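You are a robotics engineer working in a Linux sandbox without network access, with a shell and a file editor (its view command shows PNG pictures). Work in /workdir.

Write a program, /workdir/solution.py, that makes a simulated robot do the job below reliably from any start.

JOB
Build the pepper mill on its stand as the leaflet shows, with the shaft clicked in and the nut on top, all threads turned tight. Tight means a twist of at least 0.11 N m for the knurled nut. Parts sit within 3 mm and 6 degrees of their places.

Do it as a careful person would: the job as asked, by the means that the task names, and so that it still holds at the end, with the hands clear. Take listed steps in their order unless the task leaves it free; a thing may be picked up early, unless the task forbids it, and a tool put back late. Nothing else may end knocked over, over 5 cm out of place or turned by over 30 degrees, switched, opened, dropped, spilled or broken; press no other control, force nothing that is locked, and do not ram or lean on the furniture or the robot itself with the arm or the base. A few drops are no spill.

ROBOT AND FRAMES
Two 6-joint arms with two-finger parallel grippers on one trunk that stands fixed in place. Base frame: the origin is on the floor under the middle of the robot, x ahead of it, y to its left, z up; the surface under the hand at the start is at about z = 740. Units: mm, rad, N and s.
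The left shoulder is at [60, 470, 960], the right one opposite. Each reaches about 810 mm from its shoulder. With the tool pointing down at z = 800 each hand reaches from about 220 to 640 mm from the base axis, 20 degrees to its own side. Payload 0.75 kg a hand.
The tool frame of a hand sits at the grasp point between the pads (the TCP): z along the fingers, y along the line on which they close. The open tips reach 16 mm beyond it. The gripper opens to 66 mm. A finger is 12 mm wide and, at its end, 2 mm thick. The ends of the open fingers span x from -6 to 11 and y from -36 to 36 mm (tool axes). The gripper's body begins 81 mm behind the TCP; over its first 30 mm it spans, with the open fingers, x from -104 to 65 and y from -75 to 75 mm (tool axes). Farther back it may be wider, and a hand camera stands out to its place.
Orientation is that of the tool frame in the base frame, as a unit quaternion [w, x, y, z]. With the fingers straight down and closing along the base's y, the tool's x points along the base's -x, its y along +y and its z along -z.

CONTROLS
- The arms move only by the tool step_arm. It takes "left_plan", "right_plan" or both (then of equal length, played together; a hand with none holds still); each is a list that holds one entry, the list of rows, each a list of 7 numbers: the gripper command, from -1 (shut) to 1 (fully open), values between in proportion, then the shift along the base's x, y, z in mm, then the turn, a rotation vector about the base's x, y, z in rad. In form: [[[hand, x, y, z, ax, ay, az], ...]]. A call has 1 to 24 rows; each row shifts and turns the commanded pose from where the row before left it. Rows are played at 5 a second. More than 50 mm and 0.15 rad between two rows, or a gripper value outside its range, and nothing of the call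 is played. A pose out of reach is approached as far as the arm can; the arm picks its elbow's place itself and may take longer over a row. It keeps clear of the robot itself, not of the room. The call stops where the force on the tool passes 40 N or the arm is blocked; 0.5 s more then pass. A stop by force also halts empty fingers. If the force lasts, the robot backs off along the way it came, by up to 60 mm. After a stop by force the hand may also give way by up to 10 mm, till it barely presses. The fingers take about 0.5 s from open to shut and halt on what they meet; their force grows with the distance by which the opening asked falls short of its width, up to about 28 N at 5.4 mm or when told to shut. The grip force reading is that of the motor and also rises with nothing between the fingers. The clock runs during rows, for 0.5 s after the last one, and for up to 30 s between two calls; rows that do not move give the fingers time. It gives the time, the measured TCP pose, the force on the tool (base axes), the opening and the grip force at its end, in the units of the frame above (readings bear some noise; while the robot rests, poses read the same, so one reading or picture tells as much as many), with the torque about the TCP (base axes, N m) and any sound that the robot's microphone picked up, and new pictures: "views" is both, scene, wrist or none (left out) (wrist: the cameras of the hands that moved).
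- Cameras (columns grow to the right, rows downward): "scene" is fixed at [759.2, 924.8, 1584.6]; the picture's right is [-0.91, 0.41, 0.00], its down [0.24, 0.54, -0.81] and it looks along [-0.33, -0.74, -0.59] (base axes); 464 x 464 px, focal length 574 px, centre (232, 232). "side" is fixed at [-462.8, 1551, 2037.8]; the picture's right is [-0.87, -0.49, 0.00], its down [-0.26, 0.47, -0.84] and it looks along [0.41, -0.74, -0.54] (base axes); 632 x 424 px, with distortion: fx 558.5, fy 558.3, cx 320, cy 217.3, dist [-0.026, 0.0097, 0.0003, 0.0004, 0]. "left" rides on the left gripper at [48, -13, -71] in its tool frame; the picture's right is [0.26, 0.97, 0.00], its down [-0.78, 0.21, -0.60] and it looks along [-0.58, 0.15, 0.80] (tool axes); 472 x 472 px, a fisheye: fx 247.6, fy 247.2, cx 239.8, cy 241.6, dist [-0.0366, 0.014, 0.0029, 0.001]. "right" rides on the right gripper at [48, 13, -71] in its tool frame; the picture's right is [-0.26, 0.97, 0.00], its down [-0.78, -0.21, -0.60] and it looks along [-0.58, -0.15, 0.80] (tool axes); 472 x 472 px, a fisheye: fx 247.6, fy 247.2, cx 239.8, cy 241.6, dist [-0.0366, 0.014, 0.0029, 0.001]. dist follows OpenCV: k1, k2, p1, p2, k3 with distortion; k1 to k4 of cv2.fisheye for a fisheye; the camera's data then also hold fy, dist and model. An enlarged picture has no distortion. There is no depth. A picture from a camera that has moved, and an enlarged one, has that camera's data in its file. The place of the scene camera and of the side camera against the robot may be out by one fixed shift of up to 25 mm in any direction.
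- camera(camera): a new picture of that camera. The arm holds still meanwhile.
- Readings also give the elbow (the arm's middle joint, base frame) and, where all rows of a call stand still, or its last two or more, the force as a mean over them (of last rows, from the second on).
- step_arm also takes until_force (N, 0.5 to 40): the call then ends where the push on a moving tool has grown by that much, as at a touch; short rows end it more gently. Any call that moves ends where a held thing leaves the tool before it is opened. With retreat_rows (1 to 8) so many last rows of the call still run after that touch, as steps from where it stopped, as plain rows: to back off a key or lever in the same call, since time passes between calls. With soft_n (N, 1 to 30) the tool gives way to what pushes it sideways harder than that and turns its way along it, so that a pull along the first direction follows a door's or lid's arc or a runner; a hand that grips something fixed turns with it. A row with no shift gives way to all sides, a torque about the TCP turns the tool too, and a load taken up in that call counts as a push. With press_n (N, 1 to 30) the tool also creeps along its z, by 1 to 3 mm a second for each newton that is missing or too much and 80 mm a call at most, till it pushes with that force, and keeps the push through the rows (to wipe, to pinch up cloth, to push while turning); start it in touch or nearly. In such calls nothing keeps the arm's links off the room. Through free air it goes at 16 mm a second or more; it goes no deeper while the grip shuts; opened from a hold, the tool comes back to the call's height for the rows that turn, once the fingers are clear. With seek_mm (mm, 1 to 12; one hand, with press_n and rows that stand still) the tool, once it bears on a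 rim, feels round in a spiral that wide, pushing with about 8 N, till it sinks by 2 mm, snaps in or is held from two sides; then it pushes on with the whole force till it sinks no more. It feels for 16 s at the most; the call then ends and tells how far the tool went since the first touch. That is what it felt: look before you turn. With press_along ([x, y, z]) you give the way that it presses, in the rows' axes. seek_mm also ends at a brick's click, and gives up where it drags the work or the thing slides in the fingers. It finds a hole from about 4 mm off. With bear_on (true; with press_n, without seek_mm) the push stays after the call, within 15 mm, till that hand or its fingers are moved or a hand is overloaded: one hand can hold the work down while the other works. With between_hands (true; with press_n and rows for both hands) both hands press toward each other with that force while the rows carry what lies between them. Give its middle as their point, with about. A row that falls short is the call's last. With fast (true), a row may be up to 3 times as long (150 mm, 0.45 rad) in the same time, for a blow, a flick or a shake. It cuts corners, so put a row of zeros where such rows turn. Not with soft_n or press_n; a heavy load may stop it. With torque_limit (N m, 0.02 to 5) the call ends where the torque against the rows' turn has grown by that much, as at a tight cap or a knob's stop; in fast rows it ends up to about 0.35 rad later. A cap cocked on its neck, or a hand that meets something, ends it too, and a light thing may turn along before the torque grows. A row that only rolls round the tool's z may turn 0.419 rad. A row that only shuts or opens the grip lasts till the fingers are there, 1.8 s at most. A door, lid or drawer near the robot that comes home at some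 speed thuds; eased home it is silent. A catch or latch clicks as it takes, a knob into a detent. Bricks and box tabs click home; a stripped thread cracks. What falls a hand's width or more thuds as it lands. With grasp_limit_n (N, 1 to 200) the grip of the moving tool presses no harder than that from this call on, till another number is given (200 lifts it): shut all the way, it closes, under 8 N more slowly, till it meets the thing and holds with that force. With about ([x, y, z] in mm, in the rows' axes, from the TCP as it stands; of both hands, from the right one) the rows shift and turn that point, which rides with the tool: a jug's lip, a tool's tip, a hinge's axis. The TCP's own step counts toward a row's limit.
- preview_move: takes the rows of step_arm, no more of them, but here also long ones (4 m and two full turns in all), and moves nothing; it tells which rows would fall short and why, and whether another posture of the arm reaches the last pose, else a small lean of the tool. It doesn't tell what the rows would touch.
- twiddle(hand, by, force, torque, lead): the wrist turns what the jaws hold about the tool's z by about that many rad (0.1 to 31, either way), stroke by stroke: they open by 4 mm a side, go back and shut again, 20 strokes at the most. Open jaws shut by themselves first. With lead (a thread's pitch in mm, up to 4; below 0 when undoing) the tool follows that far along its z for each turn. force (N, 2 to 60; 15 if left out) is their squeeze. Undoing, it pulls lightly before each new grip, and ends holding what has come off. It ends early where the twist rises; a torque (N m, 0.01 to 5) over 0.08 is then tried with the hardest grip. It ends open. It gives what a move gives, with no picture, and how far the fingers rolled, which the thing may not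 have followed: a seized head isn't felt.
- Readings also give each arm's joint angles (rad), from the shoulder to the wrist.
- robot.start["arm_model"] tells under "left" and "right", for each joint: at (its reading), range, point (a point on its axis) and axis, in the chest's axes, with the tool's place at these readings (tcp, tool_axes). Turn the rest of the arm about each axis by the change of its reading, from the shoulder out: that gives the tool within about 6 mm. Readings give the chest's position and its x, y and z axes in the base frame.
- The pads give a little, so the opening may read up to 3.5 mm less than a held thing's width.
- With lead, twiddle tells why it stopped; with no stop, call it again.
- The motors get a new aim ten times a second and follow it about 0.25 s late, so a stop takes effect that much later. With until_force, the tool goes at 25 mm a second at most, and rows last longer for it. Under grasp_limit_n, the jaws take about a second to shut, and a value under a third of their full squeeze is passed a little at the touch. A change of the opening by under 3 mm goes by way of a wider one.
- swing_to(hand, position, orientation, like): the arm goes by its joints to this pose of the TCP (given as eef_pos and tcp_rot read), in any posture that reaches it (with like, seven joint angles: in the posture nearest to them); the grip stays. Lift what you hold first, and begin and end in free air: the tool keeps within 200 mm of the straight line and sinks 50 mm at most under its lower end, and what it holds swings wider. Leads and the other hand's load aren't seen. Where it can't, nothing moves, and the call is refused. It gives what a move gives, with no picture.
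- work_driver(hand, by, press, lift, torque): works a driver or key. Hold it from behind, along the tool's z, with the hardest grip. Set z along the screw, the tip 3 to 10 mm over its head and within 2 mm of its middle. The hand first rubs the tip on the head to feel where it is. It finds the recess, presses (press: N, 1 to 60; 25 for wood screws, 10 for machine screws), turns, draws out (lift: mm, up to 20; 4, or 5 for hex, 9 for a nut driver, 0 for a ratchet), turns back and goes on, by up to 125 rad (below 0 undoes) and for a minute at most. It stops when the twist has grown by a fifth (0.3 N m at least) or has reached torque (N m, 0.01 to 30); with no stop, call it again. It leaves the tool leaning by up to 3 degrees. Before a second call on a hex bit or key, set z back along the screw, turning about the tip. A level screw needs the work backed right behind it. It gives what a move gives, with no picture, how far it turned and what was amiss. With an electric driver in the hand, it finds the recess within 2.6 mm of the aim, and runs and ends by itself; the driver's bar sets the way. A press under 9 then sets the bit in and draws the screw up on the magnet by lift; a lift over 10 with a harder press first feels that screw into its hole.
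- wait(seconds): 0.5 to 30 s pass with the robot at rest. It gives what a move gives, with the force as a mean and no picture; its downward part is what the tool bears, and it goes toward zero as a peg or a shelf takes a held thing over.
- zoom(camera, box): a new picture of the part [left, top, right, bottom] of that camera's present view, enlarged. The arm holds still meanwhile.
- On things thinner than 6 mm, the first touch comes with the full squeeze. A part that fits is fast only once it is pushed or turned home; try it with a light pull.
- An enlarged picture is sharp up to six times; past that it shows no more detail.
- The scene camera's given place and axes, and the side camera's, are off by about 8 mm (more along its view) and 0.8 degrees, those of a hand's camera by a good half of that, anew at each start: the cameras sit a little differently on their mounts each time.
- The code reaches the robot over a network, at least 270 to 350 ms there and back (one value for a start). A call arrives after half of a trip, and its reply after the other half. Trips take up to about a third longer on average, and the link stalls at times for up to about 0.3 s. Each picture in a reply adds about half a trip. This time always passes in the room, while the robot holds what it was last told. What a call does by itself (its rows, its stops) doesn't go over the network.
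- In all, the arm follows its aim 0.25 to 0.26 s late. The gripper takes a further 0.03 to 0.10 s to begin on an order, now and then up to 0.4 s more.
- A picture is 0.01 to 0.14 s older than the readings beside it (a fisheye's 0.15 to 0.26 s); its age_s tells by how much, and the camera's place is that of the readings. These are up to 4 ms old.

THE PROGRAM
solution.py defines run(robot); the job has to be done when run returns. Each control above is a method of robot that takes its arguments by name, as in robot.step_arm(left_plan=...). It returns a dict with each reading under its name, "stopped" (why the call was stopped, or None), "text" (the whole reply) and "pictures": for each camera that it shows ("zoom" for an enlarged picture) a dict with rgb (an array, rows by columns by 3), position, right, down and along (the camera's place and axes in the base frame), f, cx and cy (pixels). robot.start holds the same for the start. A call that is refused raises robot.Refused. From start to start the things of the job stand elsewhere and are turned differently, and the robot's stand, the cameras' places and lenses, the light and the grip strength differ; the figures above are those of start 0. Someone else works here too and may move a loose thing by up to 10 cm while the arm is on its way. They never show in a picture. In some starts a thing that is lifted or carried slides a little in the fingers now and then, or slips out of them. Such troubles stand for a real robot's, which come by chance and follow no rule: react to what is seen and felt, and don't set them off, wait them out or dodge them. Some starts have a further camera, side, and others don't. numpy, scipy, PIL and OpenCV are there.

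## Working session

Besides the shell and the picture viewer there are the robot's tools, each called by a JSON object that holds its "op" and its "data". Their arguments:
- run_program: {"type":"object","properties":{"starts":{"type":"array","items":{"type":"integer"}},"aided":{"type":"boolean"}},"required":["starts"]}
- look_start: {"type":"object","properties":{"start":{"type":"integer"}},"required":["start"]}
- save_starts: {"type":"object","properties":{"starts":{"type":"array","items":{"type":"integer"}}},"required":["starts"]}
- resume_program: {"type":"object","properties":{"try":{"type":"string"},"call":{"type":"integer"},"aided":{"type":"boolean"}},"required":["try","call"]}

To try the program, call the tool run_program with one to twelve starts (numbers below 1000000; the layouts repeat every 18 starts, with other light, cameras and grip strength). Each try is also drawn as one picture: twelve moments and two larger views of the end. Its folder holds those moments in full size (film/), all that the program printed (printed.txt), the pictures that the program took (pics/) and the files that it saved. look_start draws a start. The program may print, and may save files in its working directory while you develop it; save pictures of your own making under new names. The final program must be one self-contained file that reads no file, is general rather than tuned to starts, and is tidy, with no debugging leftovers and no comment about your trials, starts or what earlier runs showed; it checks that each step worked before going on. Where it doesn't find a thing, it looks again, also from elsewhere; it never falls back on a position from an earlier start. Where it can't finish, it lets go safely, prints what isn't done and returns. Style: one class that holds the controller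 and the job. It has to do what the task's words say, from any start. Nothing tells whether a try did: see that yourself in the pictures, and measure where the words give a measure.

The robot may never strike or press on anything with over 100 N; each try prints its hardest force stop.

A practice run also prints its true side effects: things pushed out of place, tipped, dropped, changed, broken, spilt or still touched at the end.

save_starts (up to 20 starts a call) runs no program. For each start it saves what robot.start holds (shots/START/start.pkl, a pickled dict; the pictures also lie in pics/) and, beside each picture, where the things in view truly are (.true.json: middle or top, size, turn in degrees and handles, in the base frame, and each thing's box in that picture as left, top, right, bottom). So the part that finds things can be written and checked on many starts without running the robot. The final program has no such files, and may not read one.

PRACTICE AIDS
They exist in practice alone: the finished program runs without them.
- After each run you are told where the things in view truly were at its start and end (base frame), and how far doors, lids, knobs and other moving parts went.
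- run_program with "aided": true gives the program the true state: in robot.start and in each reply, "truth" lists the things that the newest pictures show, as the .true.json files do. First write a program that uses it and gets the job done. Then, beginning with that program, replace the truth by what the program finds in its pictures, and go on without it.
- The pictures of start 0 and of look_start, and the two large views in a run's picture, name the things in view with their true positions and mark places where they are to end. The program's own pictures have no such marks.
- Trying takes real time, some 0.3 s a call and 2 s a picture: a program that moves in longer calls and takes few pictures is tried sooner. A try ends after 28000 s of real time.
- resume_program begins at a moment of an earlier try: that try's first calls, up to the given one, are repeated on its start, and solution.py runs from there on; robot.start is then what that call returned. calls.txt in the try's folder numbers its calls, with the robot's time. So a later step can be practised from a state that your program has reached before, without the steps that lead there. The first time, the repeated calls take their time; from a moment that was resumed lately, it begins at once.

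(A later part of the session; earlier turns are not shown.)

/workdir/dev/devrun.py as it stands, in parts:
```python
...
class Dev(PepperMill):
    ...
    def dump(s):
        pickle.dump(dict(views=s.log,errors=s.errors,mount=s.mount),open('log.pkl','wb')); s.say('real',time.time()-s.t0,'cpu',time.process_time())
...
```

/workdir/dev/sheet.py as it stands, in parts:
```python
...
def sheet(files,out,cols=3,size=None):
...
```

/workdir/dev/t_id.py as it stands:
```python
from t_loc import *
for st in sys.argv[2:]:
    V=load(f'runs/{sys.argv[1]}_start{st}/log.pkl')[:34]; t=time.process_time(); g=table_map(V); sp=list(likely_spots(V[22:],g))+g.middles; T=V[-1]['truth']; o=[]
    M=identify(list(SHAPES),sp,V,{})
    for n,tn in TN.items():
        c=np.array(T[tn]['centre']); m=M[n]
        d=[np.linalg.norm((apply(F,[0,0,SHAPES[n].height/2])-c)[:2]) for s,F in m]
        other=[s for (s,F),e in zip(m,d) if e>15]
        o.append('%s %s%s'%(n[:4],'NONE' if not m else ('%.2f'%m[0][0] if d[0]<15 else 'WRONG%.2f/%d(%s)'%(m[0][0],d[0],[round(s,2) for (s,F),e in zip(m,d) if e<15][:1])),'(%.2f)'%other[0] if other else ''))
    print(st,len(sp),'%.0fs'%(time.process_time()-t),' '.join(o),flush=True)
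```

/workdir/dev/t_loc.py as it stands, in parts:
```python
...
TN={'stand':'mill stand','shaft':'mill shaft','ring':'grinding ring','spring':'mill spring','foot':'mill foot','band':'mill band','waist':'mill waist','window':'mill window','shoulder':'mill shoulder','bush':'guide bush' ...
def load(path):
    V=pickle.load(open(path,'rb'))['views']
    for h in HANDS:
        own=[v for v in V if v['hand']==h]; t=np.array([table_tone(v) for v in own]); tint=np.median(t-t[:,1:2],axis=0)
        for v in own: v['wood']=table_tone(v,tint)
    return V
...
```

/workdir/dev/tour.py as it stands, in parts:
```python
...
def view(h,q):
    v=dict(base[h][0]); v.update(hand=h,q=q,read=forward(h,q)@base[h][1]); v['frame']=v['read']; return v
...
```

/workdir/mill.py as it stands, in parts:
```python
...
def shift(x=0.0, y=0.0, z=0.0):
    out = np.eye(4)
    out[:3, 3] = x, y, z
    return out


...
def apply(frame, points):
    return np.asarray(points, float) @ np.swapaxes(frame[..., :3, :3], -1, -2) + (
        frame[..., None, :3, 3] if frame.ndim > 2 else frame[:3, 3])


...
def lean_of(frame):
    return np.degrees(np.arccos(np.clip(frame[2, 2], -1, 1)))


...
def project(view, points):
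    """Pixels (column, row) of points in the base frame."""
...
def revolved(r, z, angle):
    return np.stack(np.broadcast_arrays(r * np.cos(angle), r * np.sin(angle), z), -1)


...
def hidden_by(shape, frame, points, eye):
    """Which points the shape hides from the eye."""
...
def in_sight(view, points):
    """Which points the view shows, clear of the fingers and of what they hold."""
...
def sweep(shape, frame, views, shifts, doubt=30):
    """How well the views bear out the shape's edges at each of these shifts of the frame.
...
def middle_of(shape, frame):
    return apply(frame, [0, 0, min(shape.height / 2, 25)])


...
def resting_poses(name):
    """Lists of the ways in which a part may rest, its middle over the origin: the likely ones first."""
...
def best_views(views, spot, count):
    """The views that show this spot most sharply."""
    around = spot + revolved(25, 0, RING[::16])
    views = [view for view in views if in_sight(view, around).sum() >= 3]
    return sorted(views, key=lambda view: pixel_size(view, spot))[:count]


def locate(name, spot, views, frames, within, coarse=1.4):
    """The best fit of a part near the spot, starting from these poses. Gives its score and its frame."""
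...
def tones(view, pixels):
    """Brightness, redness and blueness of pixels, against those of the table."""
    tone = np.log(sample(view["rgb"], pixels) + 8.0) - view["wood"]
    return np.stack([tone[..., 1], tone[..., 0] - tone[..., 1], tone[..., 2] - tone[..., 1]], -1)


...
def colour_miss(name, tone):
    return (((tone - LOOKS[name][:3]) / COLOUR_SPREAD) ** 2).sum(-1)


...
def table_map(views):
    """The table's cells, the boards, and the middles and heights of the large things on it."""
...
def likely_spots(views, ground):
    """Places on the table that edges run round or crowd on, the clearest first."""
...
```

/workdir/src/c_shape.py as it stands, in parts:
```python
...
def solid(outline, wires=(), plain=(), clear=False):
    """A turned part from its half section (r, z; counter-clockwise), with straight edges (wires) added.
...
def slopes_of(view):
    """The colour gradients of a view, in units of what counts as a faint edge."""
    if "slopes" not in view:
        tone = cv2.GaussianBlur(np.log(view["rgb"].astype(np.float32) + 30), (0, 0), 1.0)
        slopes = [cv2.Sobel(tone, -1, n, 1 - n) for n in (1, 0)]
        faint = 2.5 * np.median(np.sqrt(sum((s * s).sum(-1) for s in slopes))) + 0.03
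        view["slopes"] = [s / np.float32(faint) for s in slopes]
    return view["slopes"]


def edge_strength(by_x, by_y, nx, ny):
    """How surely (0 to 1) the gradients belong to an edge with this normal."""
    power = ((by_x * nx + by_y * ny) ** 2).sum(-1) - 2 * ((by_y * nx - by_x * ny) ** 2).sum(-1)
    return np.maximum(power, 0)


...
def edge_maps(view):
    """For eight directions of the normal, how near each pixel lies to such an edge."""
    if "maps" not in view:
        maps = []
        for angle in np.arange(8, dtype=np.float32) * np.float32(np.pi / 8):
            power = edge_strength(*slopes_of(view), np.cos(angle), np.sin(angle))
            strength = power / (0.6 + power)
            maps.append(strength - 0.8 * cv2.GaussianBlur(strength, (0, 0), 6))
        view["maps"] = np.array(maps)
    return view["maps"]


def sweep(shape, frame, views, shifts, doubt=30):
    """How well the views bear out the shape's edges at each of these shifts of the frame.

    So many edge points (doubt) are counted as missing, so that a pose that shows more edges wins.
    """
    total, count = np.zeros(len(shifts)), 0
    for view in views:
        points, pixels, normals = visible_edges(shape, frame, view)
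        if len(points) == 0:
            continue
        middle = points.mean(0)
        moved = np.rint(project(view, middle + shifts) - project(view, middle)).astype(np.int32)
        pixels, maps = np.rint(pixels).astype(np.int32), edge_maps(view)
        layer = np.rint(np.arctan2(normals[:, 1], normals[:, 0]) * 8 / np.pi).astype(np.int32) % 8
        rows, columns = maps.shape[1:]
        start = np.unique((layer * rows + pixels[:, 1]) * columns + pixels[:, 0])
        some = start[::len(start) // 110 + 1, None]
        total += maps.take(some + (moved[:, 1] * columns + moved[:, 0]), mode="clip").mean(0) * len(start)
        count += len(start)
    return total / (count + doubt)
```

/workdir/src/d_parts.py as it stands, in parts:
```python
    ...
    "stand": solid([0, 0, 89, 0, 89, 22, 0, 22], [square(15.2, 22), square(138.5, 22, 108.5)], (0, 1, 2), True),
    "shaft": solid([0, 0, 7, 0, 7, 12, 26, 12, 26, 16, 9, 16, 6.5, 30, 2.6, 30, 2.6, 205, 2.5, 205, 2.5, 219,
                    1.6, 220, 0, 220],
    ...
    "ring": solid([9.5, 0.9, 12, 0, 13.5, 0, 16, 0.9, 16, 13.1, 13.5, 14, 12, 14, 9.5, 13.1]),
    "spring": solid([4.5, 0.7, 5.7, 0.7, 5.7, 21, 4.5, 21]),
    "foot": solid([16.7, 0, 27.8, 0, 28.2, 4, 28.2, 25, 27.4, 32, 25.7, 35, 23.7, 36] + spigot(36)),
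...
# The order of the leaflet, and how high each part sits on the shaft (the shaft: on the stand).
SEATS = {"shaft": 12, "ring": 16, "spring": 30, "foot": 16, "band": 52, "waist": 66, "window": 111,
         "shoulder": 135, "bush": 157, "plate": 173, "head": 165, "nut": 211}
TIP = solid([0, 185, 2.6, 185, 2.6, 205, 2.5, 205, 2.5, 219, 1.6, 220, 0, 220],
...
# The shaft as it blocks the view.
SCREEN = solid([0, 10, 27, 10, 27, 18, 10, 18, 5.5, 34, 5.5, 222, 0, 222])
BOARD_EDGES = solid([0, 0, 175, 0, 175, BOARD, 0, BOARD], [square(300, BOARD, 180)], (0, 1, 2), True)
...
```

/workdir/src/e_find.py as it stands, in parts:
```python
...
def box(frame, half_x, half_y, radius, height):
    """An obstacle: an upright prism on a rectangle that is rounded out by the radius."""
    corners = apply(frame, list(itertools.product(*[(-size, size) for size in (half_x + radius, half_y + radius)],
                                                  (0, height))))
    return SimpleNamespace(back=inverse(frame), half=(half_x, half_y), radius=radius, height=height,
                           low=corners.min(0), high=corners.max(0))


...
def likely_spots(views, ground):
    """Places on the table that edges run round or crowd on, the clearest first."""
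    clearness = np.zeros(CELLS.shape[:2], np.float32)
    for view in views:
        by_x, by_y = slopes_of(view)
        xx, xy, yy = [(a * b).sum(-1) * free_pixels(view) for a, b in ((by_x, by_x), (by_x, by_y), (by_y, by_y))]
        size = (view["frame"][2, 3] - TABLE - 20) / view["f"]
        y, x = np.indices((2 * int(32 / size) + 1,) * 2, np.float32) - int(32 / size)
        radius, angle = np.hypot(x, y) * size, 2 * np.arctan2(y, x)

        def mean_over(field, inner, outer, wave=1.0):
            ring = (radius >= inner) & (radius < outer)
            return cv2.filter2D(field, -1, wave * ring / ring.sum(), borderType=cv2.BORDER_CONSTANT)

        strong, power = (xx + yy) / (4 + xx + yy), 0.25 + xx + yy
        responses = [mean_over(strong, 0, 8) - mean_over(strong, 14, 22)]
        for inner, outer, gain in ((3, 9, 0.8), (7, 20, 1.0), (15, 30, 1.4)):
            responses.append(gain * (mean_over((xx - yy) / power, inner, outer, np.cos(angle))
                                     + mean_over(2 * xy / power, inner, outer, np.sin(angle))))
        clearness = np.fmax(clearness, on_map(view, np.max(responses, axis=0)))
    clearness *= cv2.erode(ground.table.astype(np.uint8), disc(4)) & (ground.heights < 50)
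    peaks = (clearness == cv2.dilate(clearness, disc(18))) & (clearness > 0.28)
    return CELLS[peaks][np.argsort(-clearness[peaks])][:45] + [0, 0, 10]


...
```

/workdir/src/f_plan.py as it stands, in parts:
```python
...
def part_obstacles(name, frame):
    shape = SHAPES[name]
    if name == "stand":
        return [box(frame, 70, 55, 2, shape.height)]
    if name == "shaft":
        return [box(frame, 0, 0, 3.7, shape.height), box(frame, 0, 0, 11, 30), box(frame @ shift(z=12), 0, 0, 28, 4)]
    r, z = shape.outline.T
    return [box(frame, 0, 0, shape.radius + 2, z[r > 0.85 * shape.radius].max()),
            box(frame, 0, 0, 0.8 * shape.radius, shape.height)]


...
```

```bash
cd /workdir && for r in 016_start0 017_start16 017_start9 018_start9 019_start16 019_start9; do echo $r; grep -i "shaft\|shut\|snap\|pop" runs/$r/log.txt | cut -c1-210 | head -12; done; python3 - <<'E'
import json,glob
for s in (0,9,16):
  for t in json.load(open(glob.glob(f'/workdir/shots/{s}/pics/*scene.true.json')[0]))['things']:
    if t['name'] in('mill stand','mill shaft'): print(s,t['name'],t['yaw'])
E
```

```text
016_start0
[23 31s] pick shaft moved [-0.1  -0.44  0.29  0.    0.02  0.22] 0.46861531820641944
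[29 40s] shut right [ 555.1 -300.5  790.4] [-0.3 -0.7 -0.4 -0.2 -0.  -0.1] F [9.0, 4.4, -0.4] M [0.19, 0.0, 0.19] o 4.4 27.9
[31 42s] in hand shaft [ 1.12  1.88 -0.31 -0.56  0.75 -0.59] 0.9305709632998224 0.2878661363021187
[34 46s] {'name': 'mill shaft', 'centre': [577.0, -111.0, 885.0], 'size': [52.0, 52.0, 220.0], 'yaw': 149.0, 'tilt': 0, 'foot_top_z': [775.0, 996.0]} [[   0.86    0.51    0.01  582.95]
[43 57s] {'name': 'mill shaft', 'centre': [556.0, -149.0, 877.0], 'size': [52.0, 52.0, 220.0], 'yaw': 149.0, 'tilt': 1, 'foot_top_z': [766.0, 988.0]}
[44 59s] {'name': 'mill shaft', 'centre': [556.0, -149.0, 871.0], 'size': [52.0, 52.0, 220.0], 'yaw': 149.0, 'tilt': 1, 'foot_top_z': [761.0, 982.0]}
[45 60s] {'name': 'mill shaft', 'centre': [556.0, -149.0, 867.0], 'size': [52.0, 52.0, 220.0], 'yaw': 149.0, 'tilt': 1, 'foot_top_z': [756.0, 977.0]}
[46 62s] {'name': 'mill shaft', 'centre': [556.0, -149.0, 863.0], 'size': [52.0, 52.0, 220.0], 'yaw': 149.0, 'tilt': 1, 'foot_top_z': [753.0, 974.0]}
[47 63s] {'name': 'mill shaft', 'centre': [557.0, -149.0, 863.0], 'size': [52.0, 52.0, 220.0], 'yaw': 149.0, 'tilt': 1, 'foot_top_z': [753.0, 974.0]}
[48 65s] step_arm ['heard: snap']
[48 65s] {'name': 'mill shaft', 'centre': [557.0, -150.0, 862.0], 'size': [52.0, 52.0, 220.0], 'yaw': 149.0, 'tilt': 0, 'foot_top_z': [752.0, 972.0]}
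[49 67s] {'name': 'mill shaft', 'centre': [557.0, -150.0, 862.0], 'size': [52.0, 52.0, 220.0], 'yaw': 149.0, 'tilt': 0, 'foot_top_z': [752.0, 972.0]}
017_start16
[19 27s] ===== shaft e[ 0.7  1.7 -1.5] lean 1.0/0 score 0.38
[21 31s] pick shaft moved [-0.51 -0.17 -0.61  0.02  0.    0.13] 0.43199180264778325
[27 41s] shut right [ 316.2 -488.5  796.9] [-0.9  0.3 -0.5  0.1  0.   0. ] F [3.3, -1.6, 0.7] M [-0.04, -0.07, -0.05] o 4.2 33.0
[29 42s] in hand shaft [-7.99  0.6   0.12 -2.15  3.2   2.72] 0.62 0.08
[29 42s] CHECKPOINT held_shaft
    d.set_shaft() if n=='shaft' else d.thread(n)
  File "/workdir/mill.py", line 1641, in set_shaft
    self.sight(shift(z=30) @ self.seats("shaft")[way], SHAPES["stand"], "stand", 22, 16)
017_start9
[17 24s] ===== shaft e[ 2.7 -2.8 -0.6] lean 0.5/0 score 0.42
[21 32s] pick shaft moved [-0.21  0.15 -0.05 -0.01 -0.01  0.11] 0.4137996511256441
[28 42s] shut right [ 583.1 -363.5  816.9] [-0.1 -0.4  0.1  0.   0.2 -0.2] F [3.5, 1.6, -0.3] M [-0.14, -0.09, 0.0] o 4.3 28.0
[30 44s] in hand shaft [ 0.  0.  0. -0. -0. -0.] 0.00 0.00
[30 44s] CHECKPOINT held_shaft
[33 48s] in hand shaft [ 0.  0.  0.  0.  0. -0.] 0.00 0.00
[45 91s] lower 3 shaft [-155.   -43.5   34.    -0.8    0.2    1.1] F [-1.5, -5.8, 3.0] o 0.0 true [-158.  -70.  -30.] tilt 13 yaw -88.0
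[47 99s] stirred shaft [-155.3  -43.6   46.1    0.4   -0.9    0.6] F [-2.1, 9.4, -3.2] o 0.0 true [-172.  -74.  -38.] tilt 22 yaw -86.0
[49 106s] stirred shaft [-155.1  -43.7   46.1    0.4   -0.5    0.6] F [-2.6, 8.6, -2.9] o 0.0 true [-173.  -73.  -40.] tilt 24 yaw -89.0
[51 114s] stirred shaft [-155.7  -43.9   44.9    0.3   -0.5    0.7] F [-2.2, 8.6, -5.0] o 0.0 true [-174.  -73.  -41.] tilt 26 yaw -88.0
[55 135s] press shaft [-182.9  -48.    35.3   -0.3   -0.1    1.3] F [-0.1, -5.0, 4.4] o 0.0 true [-170.  -74.  -38.] tilt 22 yaw -79.0
[60 160s] press shaft [-218.2  -56.1   36.    -0.1   -0.2    1.6] F [-0.6, 0.0, 3.3] o 0.0 true [-174.  -75.  -40.] tilt 24 yaw -78.0
018_start9
[6 8s] {'stopped': None, 'text': 'every row is in reach', 'every row is in reach': '', 'truth': [{'name': 'mill stand', 'centre': [356.0, -65.0, 751.0], 'size': [140.0, 110.0, 22.0], 'yaw': -178.0, 'tilt': 0, '
[6 8s] {'stopped': None, 'text': "right hand would fall short: row 3 (row 3: the arm would meet the robot's body; short by 183.0 mm and 0.0 rad; no clear posture reaches the last pose from here)", 'right hand w
[6 8s] {'stopped': None, 'text': "right hand would fall short: row 3 (row 3: the arm would meet the robot's body; short by 211.0 mm and 0.0 rad; no clear posture reaches the last pose from here)", 'right hand w
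[6 8s] {'stopped': None, 'text': 'right hand would fall short: row 3 (row 3: joint 6 at its end (1 is at the shoulder); short by 317.0 mm and 0.017 rad; another posture of the arm reaches the last pose)', 'righ
019_start16
[19 27s] ===== shaft e[ 0.9  1.2 -1.4] lean 0.8/0 score 0.39
[22 33s] pick shaft moved [-0.03  0.26 -0.23  0.01 -0.01  0.21] 0.4192265783037458
[27 41s] shut right [ 321.  -480.2  797.7] [-0.6  0.1 -0.5 -0.1  0.1 -0.3] F [3.0, 1.1, 1.3] M [-0.01, -0.02, 0.04] o 4.2 32.6
[29 43s] in hand shaft [-0.17  0.43  0.05  1.05 -0.23  1.02] 0.85 0.26
[29 43s] CHECKPOINT held_shaft
[33 49s] in hand shaft [ 0.21 -0.38  0.03 -0.12 -0.18  0.42] 0.93 0.30
[44 64s] lower 3 shaft [ 0.7  1.3  8.6  0.3 -0.  -0.1] F [-4.7, -7.9, 9.0] o 4.2 true [3. 3. 9.] tilt 2 yaw 91.0
[45 70s] stirred shaft [-0.4  0.7  3.   0.1  0.4 -0.4] F [-7.4, -7.3, 2.1] o 4.2 true [2. 3. 4.] tilt 2 yaw 92.0
[46 72s] step_arm ['heard: snap']
[46 72s] press shaft [-0.3  0.3 -0.8  0.1 -0.4  0.6] F [-5.5, -12.5, 12.6] o 4.2 true [0. 1. 0.] tilt 0 yaw 92.0
[50 77s] left [('stand', [368.0, 14.0, 751.0], 0), ('shaft', [368.0, 14.0, 862.0], 0)]
[50 77s] CHECKPOINT put_shaft
019_start9
[17 24s] ===== shaft e[ 2.5 -2.7 -0.7] lean 0.4/0 score 0.43
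[21 32s] pick shaft moved [ 0.41  0.01 -0.21 -0.02 -0.02  0.17] 0.45777935649073404
[26 40s] shut right [ 583.9 -363.8  787.8] [ 0.4 -0.1 -0.9 -0.1  0.1  0.1] F [-5.6, -2.1, 3.2] M [-0.19, -0.02, -0.13] o 4.3 28.2
[28 42s] in hand shaft [-0.97  0.04  1.8  -0.07  4.12  5.22] 0.56 0.11
[28 42s] CHECKPOINT held_shaft
[32 50s] in hand shaft [ 0.12 -1.13  2.29 -3.45 -0.25  9.33] 0.69 0.16
[42 63s] lower 3 shaft [ 1.3  3.7 13.3  1.  -0.5  0.1] F [-6.3, -5.5, 14.7] o 4.3 true [ 5. -4. 10.] tilt 5 yaw -13.0
[43 69s] stirred shaft [ 3.9  4.9 13.3  1.1 -1.  -0.3] F [-6.3, -1.3, 10.1] o 4.3 true [ 7.  3. 10.] tilt 2 yaw -13.0
[44 74s] stirred shaft [ 5.2  4.4 13.2  1.3 -0.8 -0.3] F [-6.8, -5.0, 12.2] o 4.3 true [ 8.  2. 10.] tilt 1 yaw -13.0
[45 80s] stirred shaft [ 0.4  5.1 12.   1.3 -0.6  0. ] F [-8.8, -3.6, 10.0] o 4.3 true [ 7. 10.  9.] tilt 7 yaw -13.0
[46 83s] press shaft [ 1.5  9.5 10.2  2.  -1.   0.3] F [-7.2, -1.4, 15.1] o 4.3 true [ 8. 21.  6.] tilt 13 yaw -11.0
[47 86s] press shaft [ 1.9 11.4  9.   2.4 -1.1  0.6] F [-7.3, 1.0, 16.6] o 4.3 true [ 8. 26.  5.] tilt 15 yaw -10.0
0 mill stand -121.0
0 mill shaft 153.0
9 mill stand -178.0
9 mill shaft -128.0
16 mill stand 3.0
16 mill shaft -160.0
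```

```bash
cd /workdir && python3 - <<'E'
s=open('src/d_parts.py').read()
s=s.replace('''solid([0, 0, 7, 0, 7, 12, 26, 12, 26, 16, 9, 16, 6.5, 30, 2.6, 30, 2.6, 205,''','''solid([0, 0, 7, 0, 7, 10, 26, 10, 26, 14, 9, 14, 6.5, 28, 2.6, 28, 2.6, 205,''')
s=s.replace('solid([4.5, 0.7, 5.7, 0.7, 5.7, 21, 4.5, 21])','solid([4.5, 0.5, 5.9, 0.5, 5.9, 21.3, 4.5, 21.3])')
s=s.replace('''"ring": 16, "spring": 30, "foot": 16, "band": 52, "waist": 66, "window": 111,
         "shoulder": 135, "bush": 157, "plate": 173, "head": 165, "nut": 211}''','''"ring": 14, "spring": 28, "foot": 14, "band": 50, "waist": 64, "window": 109,
         "shoulder": 133, "bush": 155, "plate": 171, "head": 163, "nut": 209}''')
s=s.replace('solid([0, 10, 27, 10, 27, 18, 10, 18, 5.5, 34,','solid([0, 8, 27, 8, 27, 16, 10, 16, 5.5, 32,')
open('src/d_parts.py','w').write(s)
s=open('src/f_plan.py').read()
s=s.replace('box(frame @ shift(z=12), 0, 0, 28, 4)','box(frame @ shift(z=10), 0, 0, 28, 4)')
open('src/f_plan.py','w').write(s)
s=open('src/c_shape.py').read()
s=s.replace('''        view["slopes"] = [s / np.float32(faint) for s in slopes]
    return view["slopes"]''','''        view["slopes"] = [(s * (100 / faint)).astype(np.int16) for s in slopes]
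    return view["slopes"]''')
s=s.replace('"""The colour gradients of a view, in units of what counts as a faint edge."""','"""The colour gradients of a view, in hundredths of what counts as a faint edge."""')
s=s.replace('''    """How surely (0 to 1) the gradients belong to an edge with this normal."""
    power = ((by_x * nx + by_y * ny) ** 2).sum(-1) - 2 * ((by_y * nx - by_x * ny) ** 2).sum(-1)
    return np.maximum(power, 0)''','''    """How strongly the gradients speak for an edge with this normal; 1 for a faint one."""
    power = ((by_x * nx + by_y * ny) ** 2).sum(-1) - 2 * ((by_y * nx - by_x * ny) ** 2).sum(-1)
    return np.maximum(power, 0) / 10000''')
s=s.replace('view["maps"] = np.array(maps)','view["maps"] = np.rint(100 * np.array(maps)).astype(np.int8)')
s=s.replace('return total / (count + doubt)','return total / (count + doubt) / 100')
s=s.replace('"""For eight directions of the normal, how near each pixel lies to such an edge."""','"""For eight directions of the normal, how surely (in per cent) each pixel lies on such an edge."""')
open('src/c_shape.py','w').write(s)
s=open('src/e_find.py').read()
s=s.replace('by_x, by_y = slopes_of(view)\n        xx','by_x, by_y = (slope / np.float32(100) for slope in slopes_of(view))\n        xx')
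open('src/e_find.py','w').write(s)
E
cat dev/t_loc.py | head -20; (python3 dev/t_id.py 013 0 1 5 7 > /tmp/a.txt 2>&1 & python3 dev/t_id.py 013 8 9 11 16 > /tmp/b.txt 2>&1; wait; cat /tmp/a.txt /tmp/b.txt)
```

```text
from prof import *
TN={'stand':'mill stand','shaft':'mill shaft','ring':'grinding ring','spring':'mill spring','foot':'mill foot','band':'mill band','waist':'mill waist','window':'mill window','shoulder':'mill shoulder','bush':'guide bush','plate':'drive plate','head':'mill head','nut':'knurled nut'}
def load(path):
    V=pickle.load(open(path,'rb'))['views']
    for h in HANDS:
        own=[v for v in V if v['hand']==h]; t=np.array([table_tone(v) for v in own]); tint=np.median(t-t[:,1:2],axis=0)
        for v in own: v['wood']=table_tone(v,tint)
    return V
if __name__=='__main__':
  res={}
  for st in sys.argv[1:]:
    V=load(f'runs/013_start{st}/log.pkl'); T=V[-1]['truth']
    for n,tn in TN.items():
        c=np.array(T[tn]['centre']); spot=c.copy()
        if n=='shaft': spot={'5':[480,-460,760],'7':[355,-125,760]}.get(st,[c[0],c[1],760]); spot=np.array(spot,float)
        vs=best_views(V,spot,3); t=time.process_time()
        r=[locate(n,spot+[5,-6,0],vs,fr,18) for fr in resting_poses(n)]; s,F=max(r,key=lambda x:x[0])
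        res.setdefault(n,[]).append('%s: %s e%s t%d/%d c%s %.1fs'%(st,'/'.join('%.2f'%x[0] for x in r),(apply(F,[0,0,SHAPES[n].height/2])-c).round().astype(int),lean_of(F),T[tn]['tilt'],colour_of(SHAPES[n],F,vs).round(1),time.process_time()-t))
  for n in res: print(n); print('   '+'\n   '.join(res[n]))
0 48 56s stan 1.03(0.31) shaf 1.36(0.86) ring 1.00(0.34) spri 1.04(0.57) foot 1.01(0.48) band WRONG0.80/766([])(0.80) wais 0.97(0.59) wind WRONG1.77/143([np.float64(0.8)])(1.77) shou 0.91 bush 1.05 plat 0.89 head 0.74 nut 1.02(0.55)
1 48 64s stan 0.98(0.41) shaf 1.25 ring 0.91(0.37) spri WRONG1.27/178([np.float64(0.93)])(1.27) foot 1.07(0.35) band WRONG0.83/555([])(0.83) wais 1.29 wind WRONG1.42/401([np.float64(0.96)])(1.42) shou 1.11 bush 0.92 plat 0.82 head 0.94 nut WRONG0.73/467([])(0.73)
5 49 135s stan 0.91(0.33) shaf 0.97(0.93) ring 0.93(0.53) spri WRONG1.03/251([])(1.03) foot 1.22(0.39) band WRONG0.82/903([])(0.82) wais 1.00 wind WRONG1.32/179([np.float64(0.67)])(1.32) shou 1.05 bush 1.06(0.45) plat 0.85(0.60) head 0.89 nut WRONG0.66/375([])(0.66)
7 49 114s stan 0.95 shaf 0.83(0.69) ring 1.04(0.55) spri 0.95(0.63) foot 1.12(0.60) band WRONG0.85/724([])(0.85) wais 1.10 wind WRONG1.44/243([np.float64(0.97)])(1.44) shou 0.91 bush 0.97 plat 0.81(0.41) head 0.80 nut 0.86(0.83)
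8 48 58s stan 0.97 shaf 1.12 ring 1.00(0.30) spri 0.96(0.71) foot 1.03(0.44) band WRONG0.69/734([])(0.69) wais 1.34 wind WRONG1.42/353([np.float64(0.86)])(1.42) shou 0.89 bush 0.97 plat 0.91 head 0.85 nut 1.10(0.56)
9 49 62s stan 1.04(0.36) shaf 1.13(0.45) ring 1.04(0.32) spri 1.15(0.75) foot 1.29(0.52) band WRONG0.77/293([])(0.77) wais 1.23(0.90) wind WRONG1.86/287([])(1.86) shou 1.06 bush 0.91(0.32) plat 0.94 head 0.93 nut 0.86(0.69)
11 49 61s stan 1.00 shaf 1.37(0.44) ring 0.95(0.31) spri 0.57(0.48) foot 1.18(0.48) band WRONG0.75/221([])(0.75) wais 1.19 wind WRONG1.41/103([np.float64(0.92)])(1.41) shou 0.91 bush 0.92 plat 0.89(0.56) head 0.78 nut 0.89(0.63)
16 49 71s stan 1.00 shaf 1.36(0.49) ring 0.99(0.42) spri 1.10(0.59) foot 1.00(0.68) band WRONG0.69/353([])(0.69) wais 1.36 wind WRONG1.66/360([])(1.66) shou 0.98 bush 1.06 plat 0.80 head 0.77 nut 0.91(0.87)
```

```bash
cd /workdir && cat > dev/t_feat.py <<'E'
from t_loc import *
def tones_on(shape, frame, views):
    r, z = shape.skin[:, :2].T if len(shape.skin) else (np.array([20.0, 35.0, 50.0]), np.full(3, shape.height))
    points = apply(frame, revolved(r[:, None], z[:, None], RING[::4]).reshape(-1, 3))
    found = [np.zeros((0, 3))]
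    for view in views:
        seen = in_sight(view, points) & ~hidden_by(shape, frame, points, view["frame"][:3, 3])
        if seen.any(): found.append(tones(view, project(view, points[seen])[None])[0])
    return np.vstack(found)
for st in sys.argv[2:]:
    V=load(f'runs/{sys.argv[1]}_start{st}/log.pkl')[:34]; g=table_map(V); sp=list(likely_spots(V[22:],g))+g.middles; T=V[-1]['truth']; R=[]
    C={n:np.array(T[tn]['centre']) for n,tn in TN.items()}
    if st in '57': C['shaft']=np.array({'5':[483,-460,760],'7':[365,-128,760]}[st])
    print(st,{n[:4]:(lambda d:(int(d.argmin()),int(d.min())))(np.linalg.norm((np.array(sp)-c)[:,:2],axis=1)) for n,c in C.items()},flush=True)
    for k,spot in enumerate(sp):
        near_=best_views(V,spot,3)
        if not near_: continue
        for n in ('band','window','spring','nut','foot','shaft','ring'):
            sh=SHAPES[n]; _,F=locate(n,spot,near_,resting_poses(n)[0],22)
            nearby = np.array([(x, y, 0) for x in (-0.8, 0, 0.8) for y in (-0.8, 0, 0.8)])
            e=np.mean([sweep(sh, F, [view], nearby).max() for view in near_[:1] + near_]); t=tones_on(sh,F,near_)
            if len(t)<5: continue
            m=middle_of(sh,F); who=min(C,key=lambda c:np.linalg.norm((C[c]-m)[:2])); d=np.linalg.norm((C[who]-m)[:2])
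            R.append(dict(st=st,k=k,n=n,who=who,d=d,e=e,col=np.median(t,0),q=np.percentile(t[:,0],[10,90]),lean=lean_of(F),tilt=T[TN[who]]['tilt'],m=m))
    pickle.dump(R,open(f'/tmp/feat{st}.pkl','wb'))
E
(python3 dev/t_feat.py 013 0 1 5 7 > /tmp/a.txt 2>&1 & python3 dev/t_feat.py 013 8 9 11 16 > /tmp/b.txt 2>&1; wait; cat /tmp/a.txt /tmp/b.txt)
```

```text
0 {'stan': (45, 9), 'shaf': (25, 8), 'ring': (2, 6), 'spri': (10, 7), 'foot': (3, 12), 'band': (1, 2), 'wais': (13, 10), 'wind': (17, 6), 'shou': (5, 14), 'bush': (4, 3), 'plat': (6, 9), 'head': (12, 7), 'nut': (11, 10)}
1 {'stan': (10, 3), 'shaf': (12, 2), 'ring': (13, 1), 'spri': (15, 6), 'foot': (5, 13), 'band': (2, 5), 'wais': (1, 2), 'wind': (14, 2), 'shou': (3, 4), 'bush': (4, 10), 'plat': (8, 1), 'head': (9, 4), 'nut': (18, 4)}
5 {'stan': (46, 7), 'shaf': (35, 5), 'ring': (3, 15), 'spri': (34, 34), 'foot': (9, 3), 'band': (0, 2), 'wais': (2, 5), 'wind': (27, 2), 'shou': (1, 1), 'bush': (4, 5), 'plat': (8, 6), 'head': (5, 6), 'nut': (12, 8)}
7 {'stan': (45, 3), 'shaf': (42, 13), 'ring': (1, 2), 'spri': (8, 10), 'foot': (5, 5), 'band': (0, 10), 'wais': (2, 12), 'wind': (19, 7), 'shou': (3, 14), 'bush': (4, 9), 'plat': (12, 7), 'head': (9, 10), 'nut': (20, 5)}
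8 {'stan': (45, 5), 'shaf': (44, 1), 'ring': (5, 5), 'spri': (8, 5), 'foot': (2, 3), 'band': (0, 8), 'wais': (1, 4), 'wind': (9, 19), 'shou': (3, 13), 'bush': (7, 2), 'plat': (6, 6), 'head': (11, 9), 'nut': (15, 5)}
9 {'stan': (45, 5), 'shaf': (16, 19), 'ring': (6, 2), 'spri': (8, 3), 'foot': (1, 7), 'band': (0, 2), 'wais': (3, 15), 'wind': (11, 5), 'shou': (2, 5), 'bush': (4, 8), 'plat': (9, 5), 'head': (17, 8), 'nut': (12, 7)}
11 {'stan': (46, 4), 'shaf': (16, 1), 'ring': (2, 4), 'spri': (12, 4), 'foot': (5, 11), 'band': (1, 6), 'wais': (3, 15), 'wind': (10, 10), 'shou': (0, 5), 'bush': (7, 6), 'plat': (4, 2), 'head': (6, 5), 'nut': (14, 10)}
16 {'stan': (45, 2), 'shaf': (16, 2), 'ring': (3, 3), 'spri': (8, 4), 'foot': (1, 8), 'band': (0, 5), 'wais': (2, 7), 'wind': (14, 12), 'shou': (4, 10), 'bush': (6, 4), 'plat': (11, 2), 'head': (7, 7), 'nut': (19, 8)}
```

```bash
cd /workdir && cat > dev/t_feat2.py <<'E'
from t_loc import *
R=sum((pickle.load(open(f,'rb')) for f in sorted(glob.glob('/tmp/feat*.pkl'))),[])
f=lambda r:'%s:%s d%d e%.2f c%s q%s l%d/%d k%d'%(r['st'],r['who'][:4],r['d'],r['e'],r['col'].round(2),r['q'].round(1),r['lean'],r['tilt'],r['k'])
for n in sys.argv[1:]:
    print('==',n); best={}
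    for r in R:
        if r['n']==n and r['who']==n and r['d']<10 and r['e']>best.get(r['st'],{'e':-1})['e']: best[r['st']]=r
    for r in best.values(): print('  T',f(r))
    F=[r for r in R if r['n']==n and not(r['who']==n and r['d']<10) and not(r['who'] in DISTINCT and r['d']<25)]
    F.sort(key=lambda r:-(r['e']/LOOKS[n][3]-.06*colour_miss(n,r['col'])))
    for r in F[:14]: print('  F',f(r))
E
python3 dev/t_feat2.py band window spring nut
```

```text
== band
  T 0:band d3 e0.40 c[ 0.26 -0.06 -0.01] q[-0.2  0.5] l6/0 k1
  T 1:band d2 e0.34 c[ 0.07 -0.03 -0.05] q[-0.6  0.5] l6/0 k2
  T 11:band d6 e0.36 c[ 0.4  -0.04 -0.03] q[-0.1  0.7] l14/13 k1
  T 16:band d4 e0.36 c[ 0.27 -0.04 -0.04] q[-0.4  0.5] l10/0 k0
  T 5:band d2 e0.35 c[ 0.22 -0.04 -0.04] q[-0.4  0.5] l10/0 k0
  T 7:band d4 e0.34 c[ 0.38 -0.04 -0.05] q[-0.3  0.7] l11/0 k0
  T 8:band d5 e0.37 c[ 0.16 -0.03 -0.06] q[-0.5  0.5] l0/0 k0
  T 9:band d2 e0.42 c[ 0.25 -0.05 -0.02] q[-0.2  0.5] l4/0 k0
  F 7:foot d6 e0.32 c[-0.29  0.    0.11] q[-1.   0.3] l2/0 k5
  F 9:wind d6 e0.26 c[ 0.12 -0.06  0.12] q[-0.1  0.3] l177/0 k11
  F 5:foot d9 e0.31 c[-0.39  0.04  0.1 ] q[-1.  0.] l20/0 k9
  F 16:wind d3 e0.24 c[ 0.3  -0.06  0.1 ] q[0.1 0.8] l177/0 k14
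  F 5:shaf d224 e0.22 c[ 0.13 -0.07 -0.03] q[-0.5  0.5] l18/96 k38
  F 16:wais d74 e0.24 c[-0.07 -0.01  0.08] q[-0.3  0.4] l30/0 k27
  F 1:wind d2 e0.24 c[ 0.38 -0.07  0.13] q[0.1 0.5] l13/18 k14
  F 8:wind d6 e0.21 c[ 0.23 -0.05  0.07] q[0.  0.5] l179/0 k9
  F 5:nut d3 e0.20 c[ 0.24 -0.01 -0.06] q[0.  0.5] l13/0 k26
  F 9:spri d201 e0.20 c[ 0.22 -0.07 -0.08] q[-0.1  0.4] l11/0 k46
  F 11:wind d2 e0.23 c[ 0.28 -0.08  0.13] q[0.  0.5] l177/13 k10
  F 7:wind d7 e0.22 c[ 0.3  -0.06  0.11] q[0.1 0.4] l18/0 k19
  F 16:shaf d209 e0.20 c[-0.05 -0.02 -0.05] q[-0.5  0.4] l3/0 k28
  F 8:shaf d187 e0.19 c[ 0.07 -0.06 -0.09] q[-0.1  0.4] l22/0 k41
== window
  T 0:wind d4 e0.16 c[ 0.15 -0.06  0.12] q[-0.   0.3] l17/18 k17
  T 1:wind d5 e0.19 c[ 0.37 -0.06  0.12] q[0.1 0.5] l20/18 k14
  T 11:wind d2 e0.19 c[ 0.3  -0.08  0.14] q[-0.   0.5] l12/13 k10
  T 16:wind d5 e0.25 c[ 0.3  -0.07  0.11] q[0.1 0.8] l0/0 k14
  T 5:wind d4 e0.14 c[ 0.4  -0.04  0.05] q[0.3 0.6] l1/0 k27
  T 7:wind d8 e0.20 c[ 0.3  -0.07  0.12] q[0.1 0.4] l1/0 k19
  T 8:wind d6 e0.17 c[ 0.25 -0.06  0.07] q[0.  0.5] l1/0 k9
  T 9:wind d5 e0.18 c[ 0.12 -0.06  0.12] q[-0.1  0.3] l17/0 k11
  F 9:band d2 e0.38 c[ 0.24 -0.05 -0.02] q[-0.2  0.5] l175/0 k0
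  F 0:band d5 e0.36 c[ 0.3  -0.05 -0.01] q[-0.2  0.5] l11/0 k1
  F 16:band d5 e0.34 c[ 0.28 -0.04 -0.03] q[-0.5  0.5] l1/0 k0
  F 7:band d4 e0.30 c[ 0.44 -0.05 -0.04] q[-0.1  0.7] l178/0 k0
  F 1:band d4 e0.30 c[ 0.11 -0.04 -0.04] q[-0.6  0.5] l11/0 k2
  F 8:band d5 e0.30 c[ 0.19 -0.03 -0.05] q[-0.4  0.5] l0/0 k0
  F 11:band d5 e0.29 c[ 0.39 -0.04 -0.04] q[-0.1  0.7] l19/13 k1
  F 5:band d3 e0.27 c[ 0.28 -0.05 -0.04] q[-0.4  0.5] l13/0 k0
  F 7:foot d8 e0.31 c[-0.38  0.01  0.12] q[-1.   0.4] l18/0 k5
  F 5:foot d6 e0.30 c[-0.4   0.04  0.11] q[-1.  0.] l13/0 k9
  F 9:foot d3 e0.31 c[-0.6   0.07  0.09] q[-1.2  0.4] l19/0 k20
  F 8:band d9 e0.23 c[-0.1  -0.02 -0.02] q[-0.9  0.4] l19/0 k13
  F 1:foot d5 e0.25 c[-0.32  0.02  0.07] q[-0.9  0.5] l20/0 k5
  F 9:spri d236 e0.22 c[-0.04 -0.09  0.01] q[-2.9  0.3] l11/0 k44
== spring
  T 0:spri d4 e0.37 c[-0.18 -0.11  0.16] q[-0.6  0.2] l2/0 k10
  T 1:spri d4 e0.33 c[-0.22 -0.11  0.16] q[-0.6  0.1] l3/0 k15
  T 11:spri d9 e0.23 c[-0.25 -0.02 -0.  ] q[-0.8  0.3] l7/90 k12
  T 16:spri d3 e0.40 c[-0.06 -0.12  0.18] q[-0.5  0.2] l4/0 k8
  T 7:spri d6 e0.34 c[-0.12 -0.11  0.17] q[-0.6  0.2] l1/0 k8
  T 8:spri d2 e0.34 c[-0.22 -0.12  0.17] q[-0.5  0.1] l7/0 k8
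  T 9:spri d3 e0.41 c[-0.14 -0.11  0.16] q[-0.4  0.2] l3/0 k8
  F 1:nut d4 e0.50 c[ 0.22 -0.16  0.21] q[-0.   0.5] l11/0 k18
  F 5:nut d9 e0.39 c[ 0.21 -0.12  0.15] q[-0.   0.8] l10/0 k26
  F 11:nut d7 e0.40 c[ 0.24 -0.17  0.21] q[-0.   0.8] l4/0 k14
  F 0:nut d9 e0.39 c[ 0.24 -0.16  0.2 ] q[-0.4  0.7] l4/0 k11
  F 5:nut d10 e0.38 c[ 0.29 -0.13  0.18] q[0.1 0.8] l4/0 k12
  F 16:nut d5 e0.39 c[ 0.25 -0.17  0.21] q[-0.1  0.8] l6/0 k19
  F 9:nut d4 e0.42 c[ 0.42 -0.18  0.24] q[0.1 0.6] l2/0 k12
  F 7:nut d11 e0.34 c[ 0.16 -0.15  0.19] q[-0.4  0.6] l5/0 k20
  F 16:nut d7 e0.37 c[ 0.32 -0.17  0.21] q[-0.1  0.8] l8/0 k30
  F 8:nut d3 e0.32 c[-0.08 -0.17  0.21] q[-0.5  0.2] l3/180 k15
  F 9:ring d91 e0.34 c[ 0.18 -0.02 -0.06] q[-0.1  0.4] l4/0 k10
  F 7:shaf d91 e0.33 c[ 0.21 -0.01 -0.06] q[0.  0.5] l9/108 k11
  F 8:ring d237 e0.34 c[-0.14 -0.23  0.31] q[-0.8  0.3] l21/0 k46
  F 5:shaf d20 e0.24 c[-0.37 -0.09  0.16] q[-0.8  0.4] l6/96 k35
== nut
  T 0:nut d8 e0.42 c[-0.04 -0.14  0.18] q[-0.4  0.5] l40/0 k11
  T 1:nut d5 e0.40 c[-0.11 -0.13  0.19] q[-0.6  0.4] l8/0 k18
  T 11:nut d7 e0.38 c[-0.07 -0.04  0.03] q[-0.4  0.1] l7/0 k14
  T 16:nut d0 e0.38 c[ 0.13 -0.13  0.17] q[-0.3  0.6] l4/0 k30
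  T 5:nut d6 e0.39 c[ 0.1  -0.1   0.12] q[-0.2  0.7] l4/0 k26
  T 7:nut d8 e0.35 c[ 0.01 -0.13  0.17] q[-0.5  0.3] l28/0 k20
  T 8:nut d4 e0.46 c[-0.24 -0.16  0.19] q[-0.8  0.2] l2/180 k15
  T 9:nut d7 e0.37 c[ 0.05 -0.16  0.22] q[-0.4  0.6] l29/0 k12
  F 16:shaf d204 e0.38 c[ 0.26 -0.12  0.08] q[-0.4  0.5] l37/0 k28
  F 9:spri d3 e0.34 c[-0.25 -0.06  0.1 ] q[-1.  0.] l174/0 k8
  F 7:nut d302 e0.36 c[ 0.23 -0.11  0.06] q[-0.2  0.5] l22/0 k27
  F 9:band d7 e0.35 c[-0.35 -0.02  0.08] q[-0.6 -0.2] l5/0 k0
  F 0:band d7 e0.33 c[-0.32 -0.03  0.1 ] q[-0.5 -0.2] l10/0 k1
  F 1:shaf d3 e0.33 c[-0.14 -0.17  0.21] q[-0.5  0.5] l2/0 k12
  F 16:spri d3 e0.32 c[-0.28 -0.07  0.12] q[-1.  0.] l173/0 k8
  F 16:shaf d208 e0.34 c[ 0.26 -0.11  0.05] q[-0.1  0.5] l29/0 k44
  F 0:shaf d6 e0.32 c[-0.08 -0.17  0.2 ] q[-0.5  0.4] l8/0 k24
  F 16:shaf d2 e0.32 c[-0.16 -0.17  0.21] q[-0.4  0.4] l13/0 k16
  F 9:bush d213 e0.33 c[ 0.32 -0.16  0.21] q[-0.3  0.4] l65/0 k48
  F 11:shaf d2 e0.30 c[-0.03 -0.17  0.21] q[-0.4  0.2] l16/0 k16
  F 7:spri d7 e0.26 c[-0.2  -0.07  0.12] q[-0.9  0.1] l170/0 k8
  F 7:nut d245 e0.30 c[ 0.31 -0.1   0.04] q[-0.1  0.5] l8/0 k32
```

```bash
cd /workdir && rm -f v/a.png && python3 - <<'E'
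import sys; sys.path.insert(0,'dev')
from t_loc import *
ims=[]
for st,c in (('5',(414,-404,750)),('5',(483,-460,750)),('7',(365,-128,750)),('11',(570,-394,750))):
    V=load(f'runs/013_start{st}/log.pkl')[:34]; g=table_map(V); sp=likely_spots(V[22:],g)
    vs=best_views(V,np.array(c,float),3)
    for v in vs[:2]:
        im=np.ascontiguousarray(v['rgb'])
        for k,p in enumerate(project(v,sp)): cv2.putText(im,str(k),tuple(p.astype(int)+[6,-6]),0,.4,(0,0,255),1); cv2.circle(im,tuple(p.astype(int)),2,(0,0,255),-1)
        cv2.circle(im,tuple(project(v,np.array(c,float)).astype(int)),22,(255,0,0),1); ims.append(im)
sheet(ims,'v/a.png',4,472)
E
```

```text
(no output)
```

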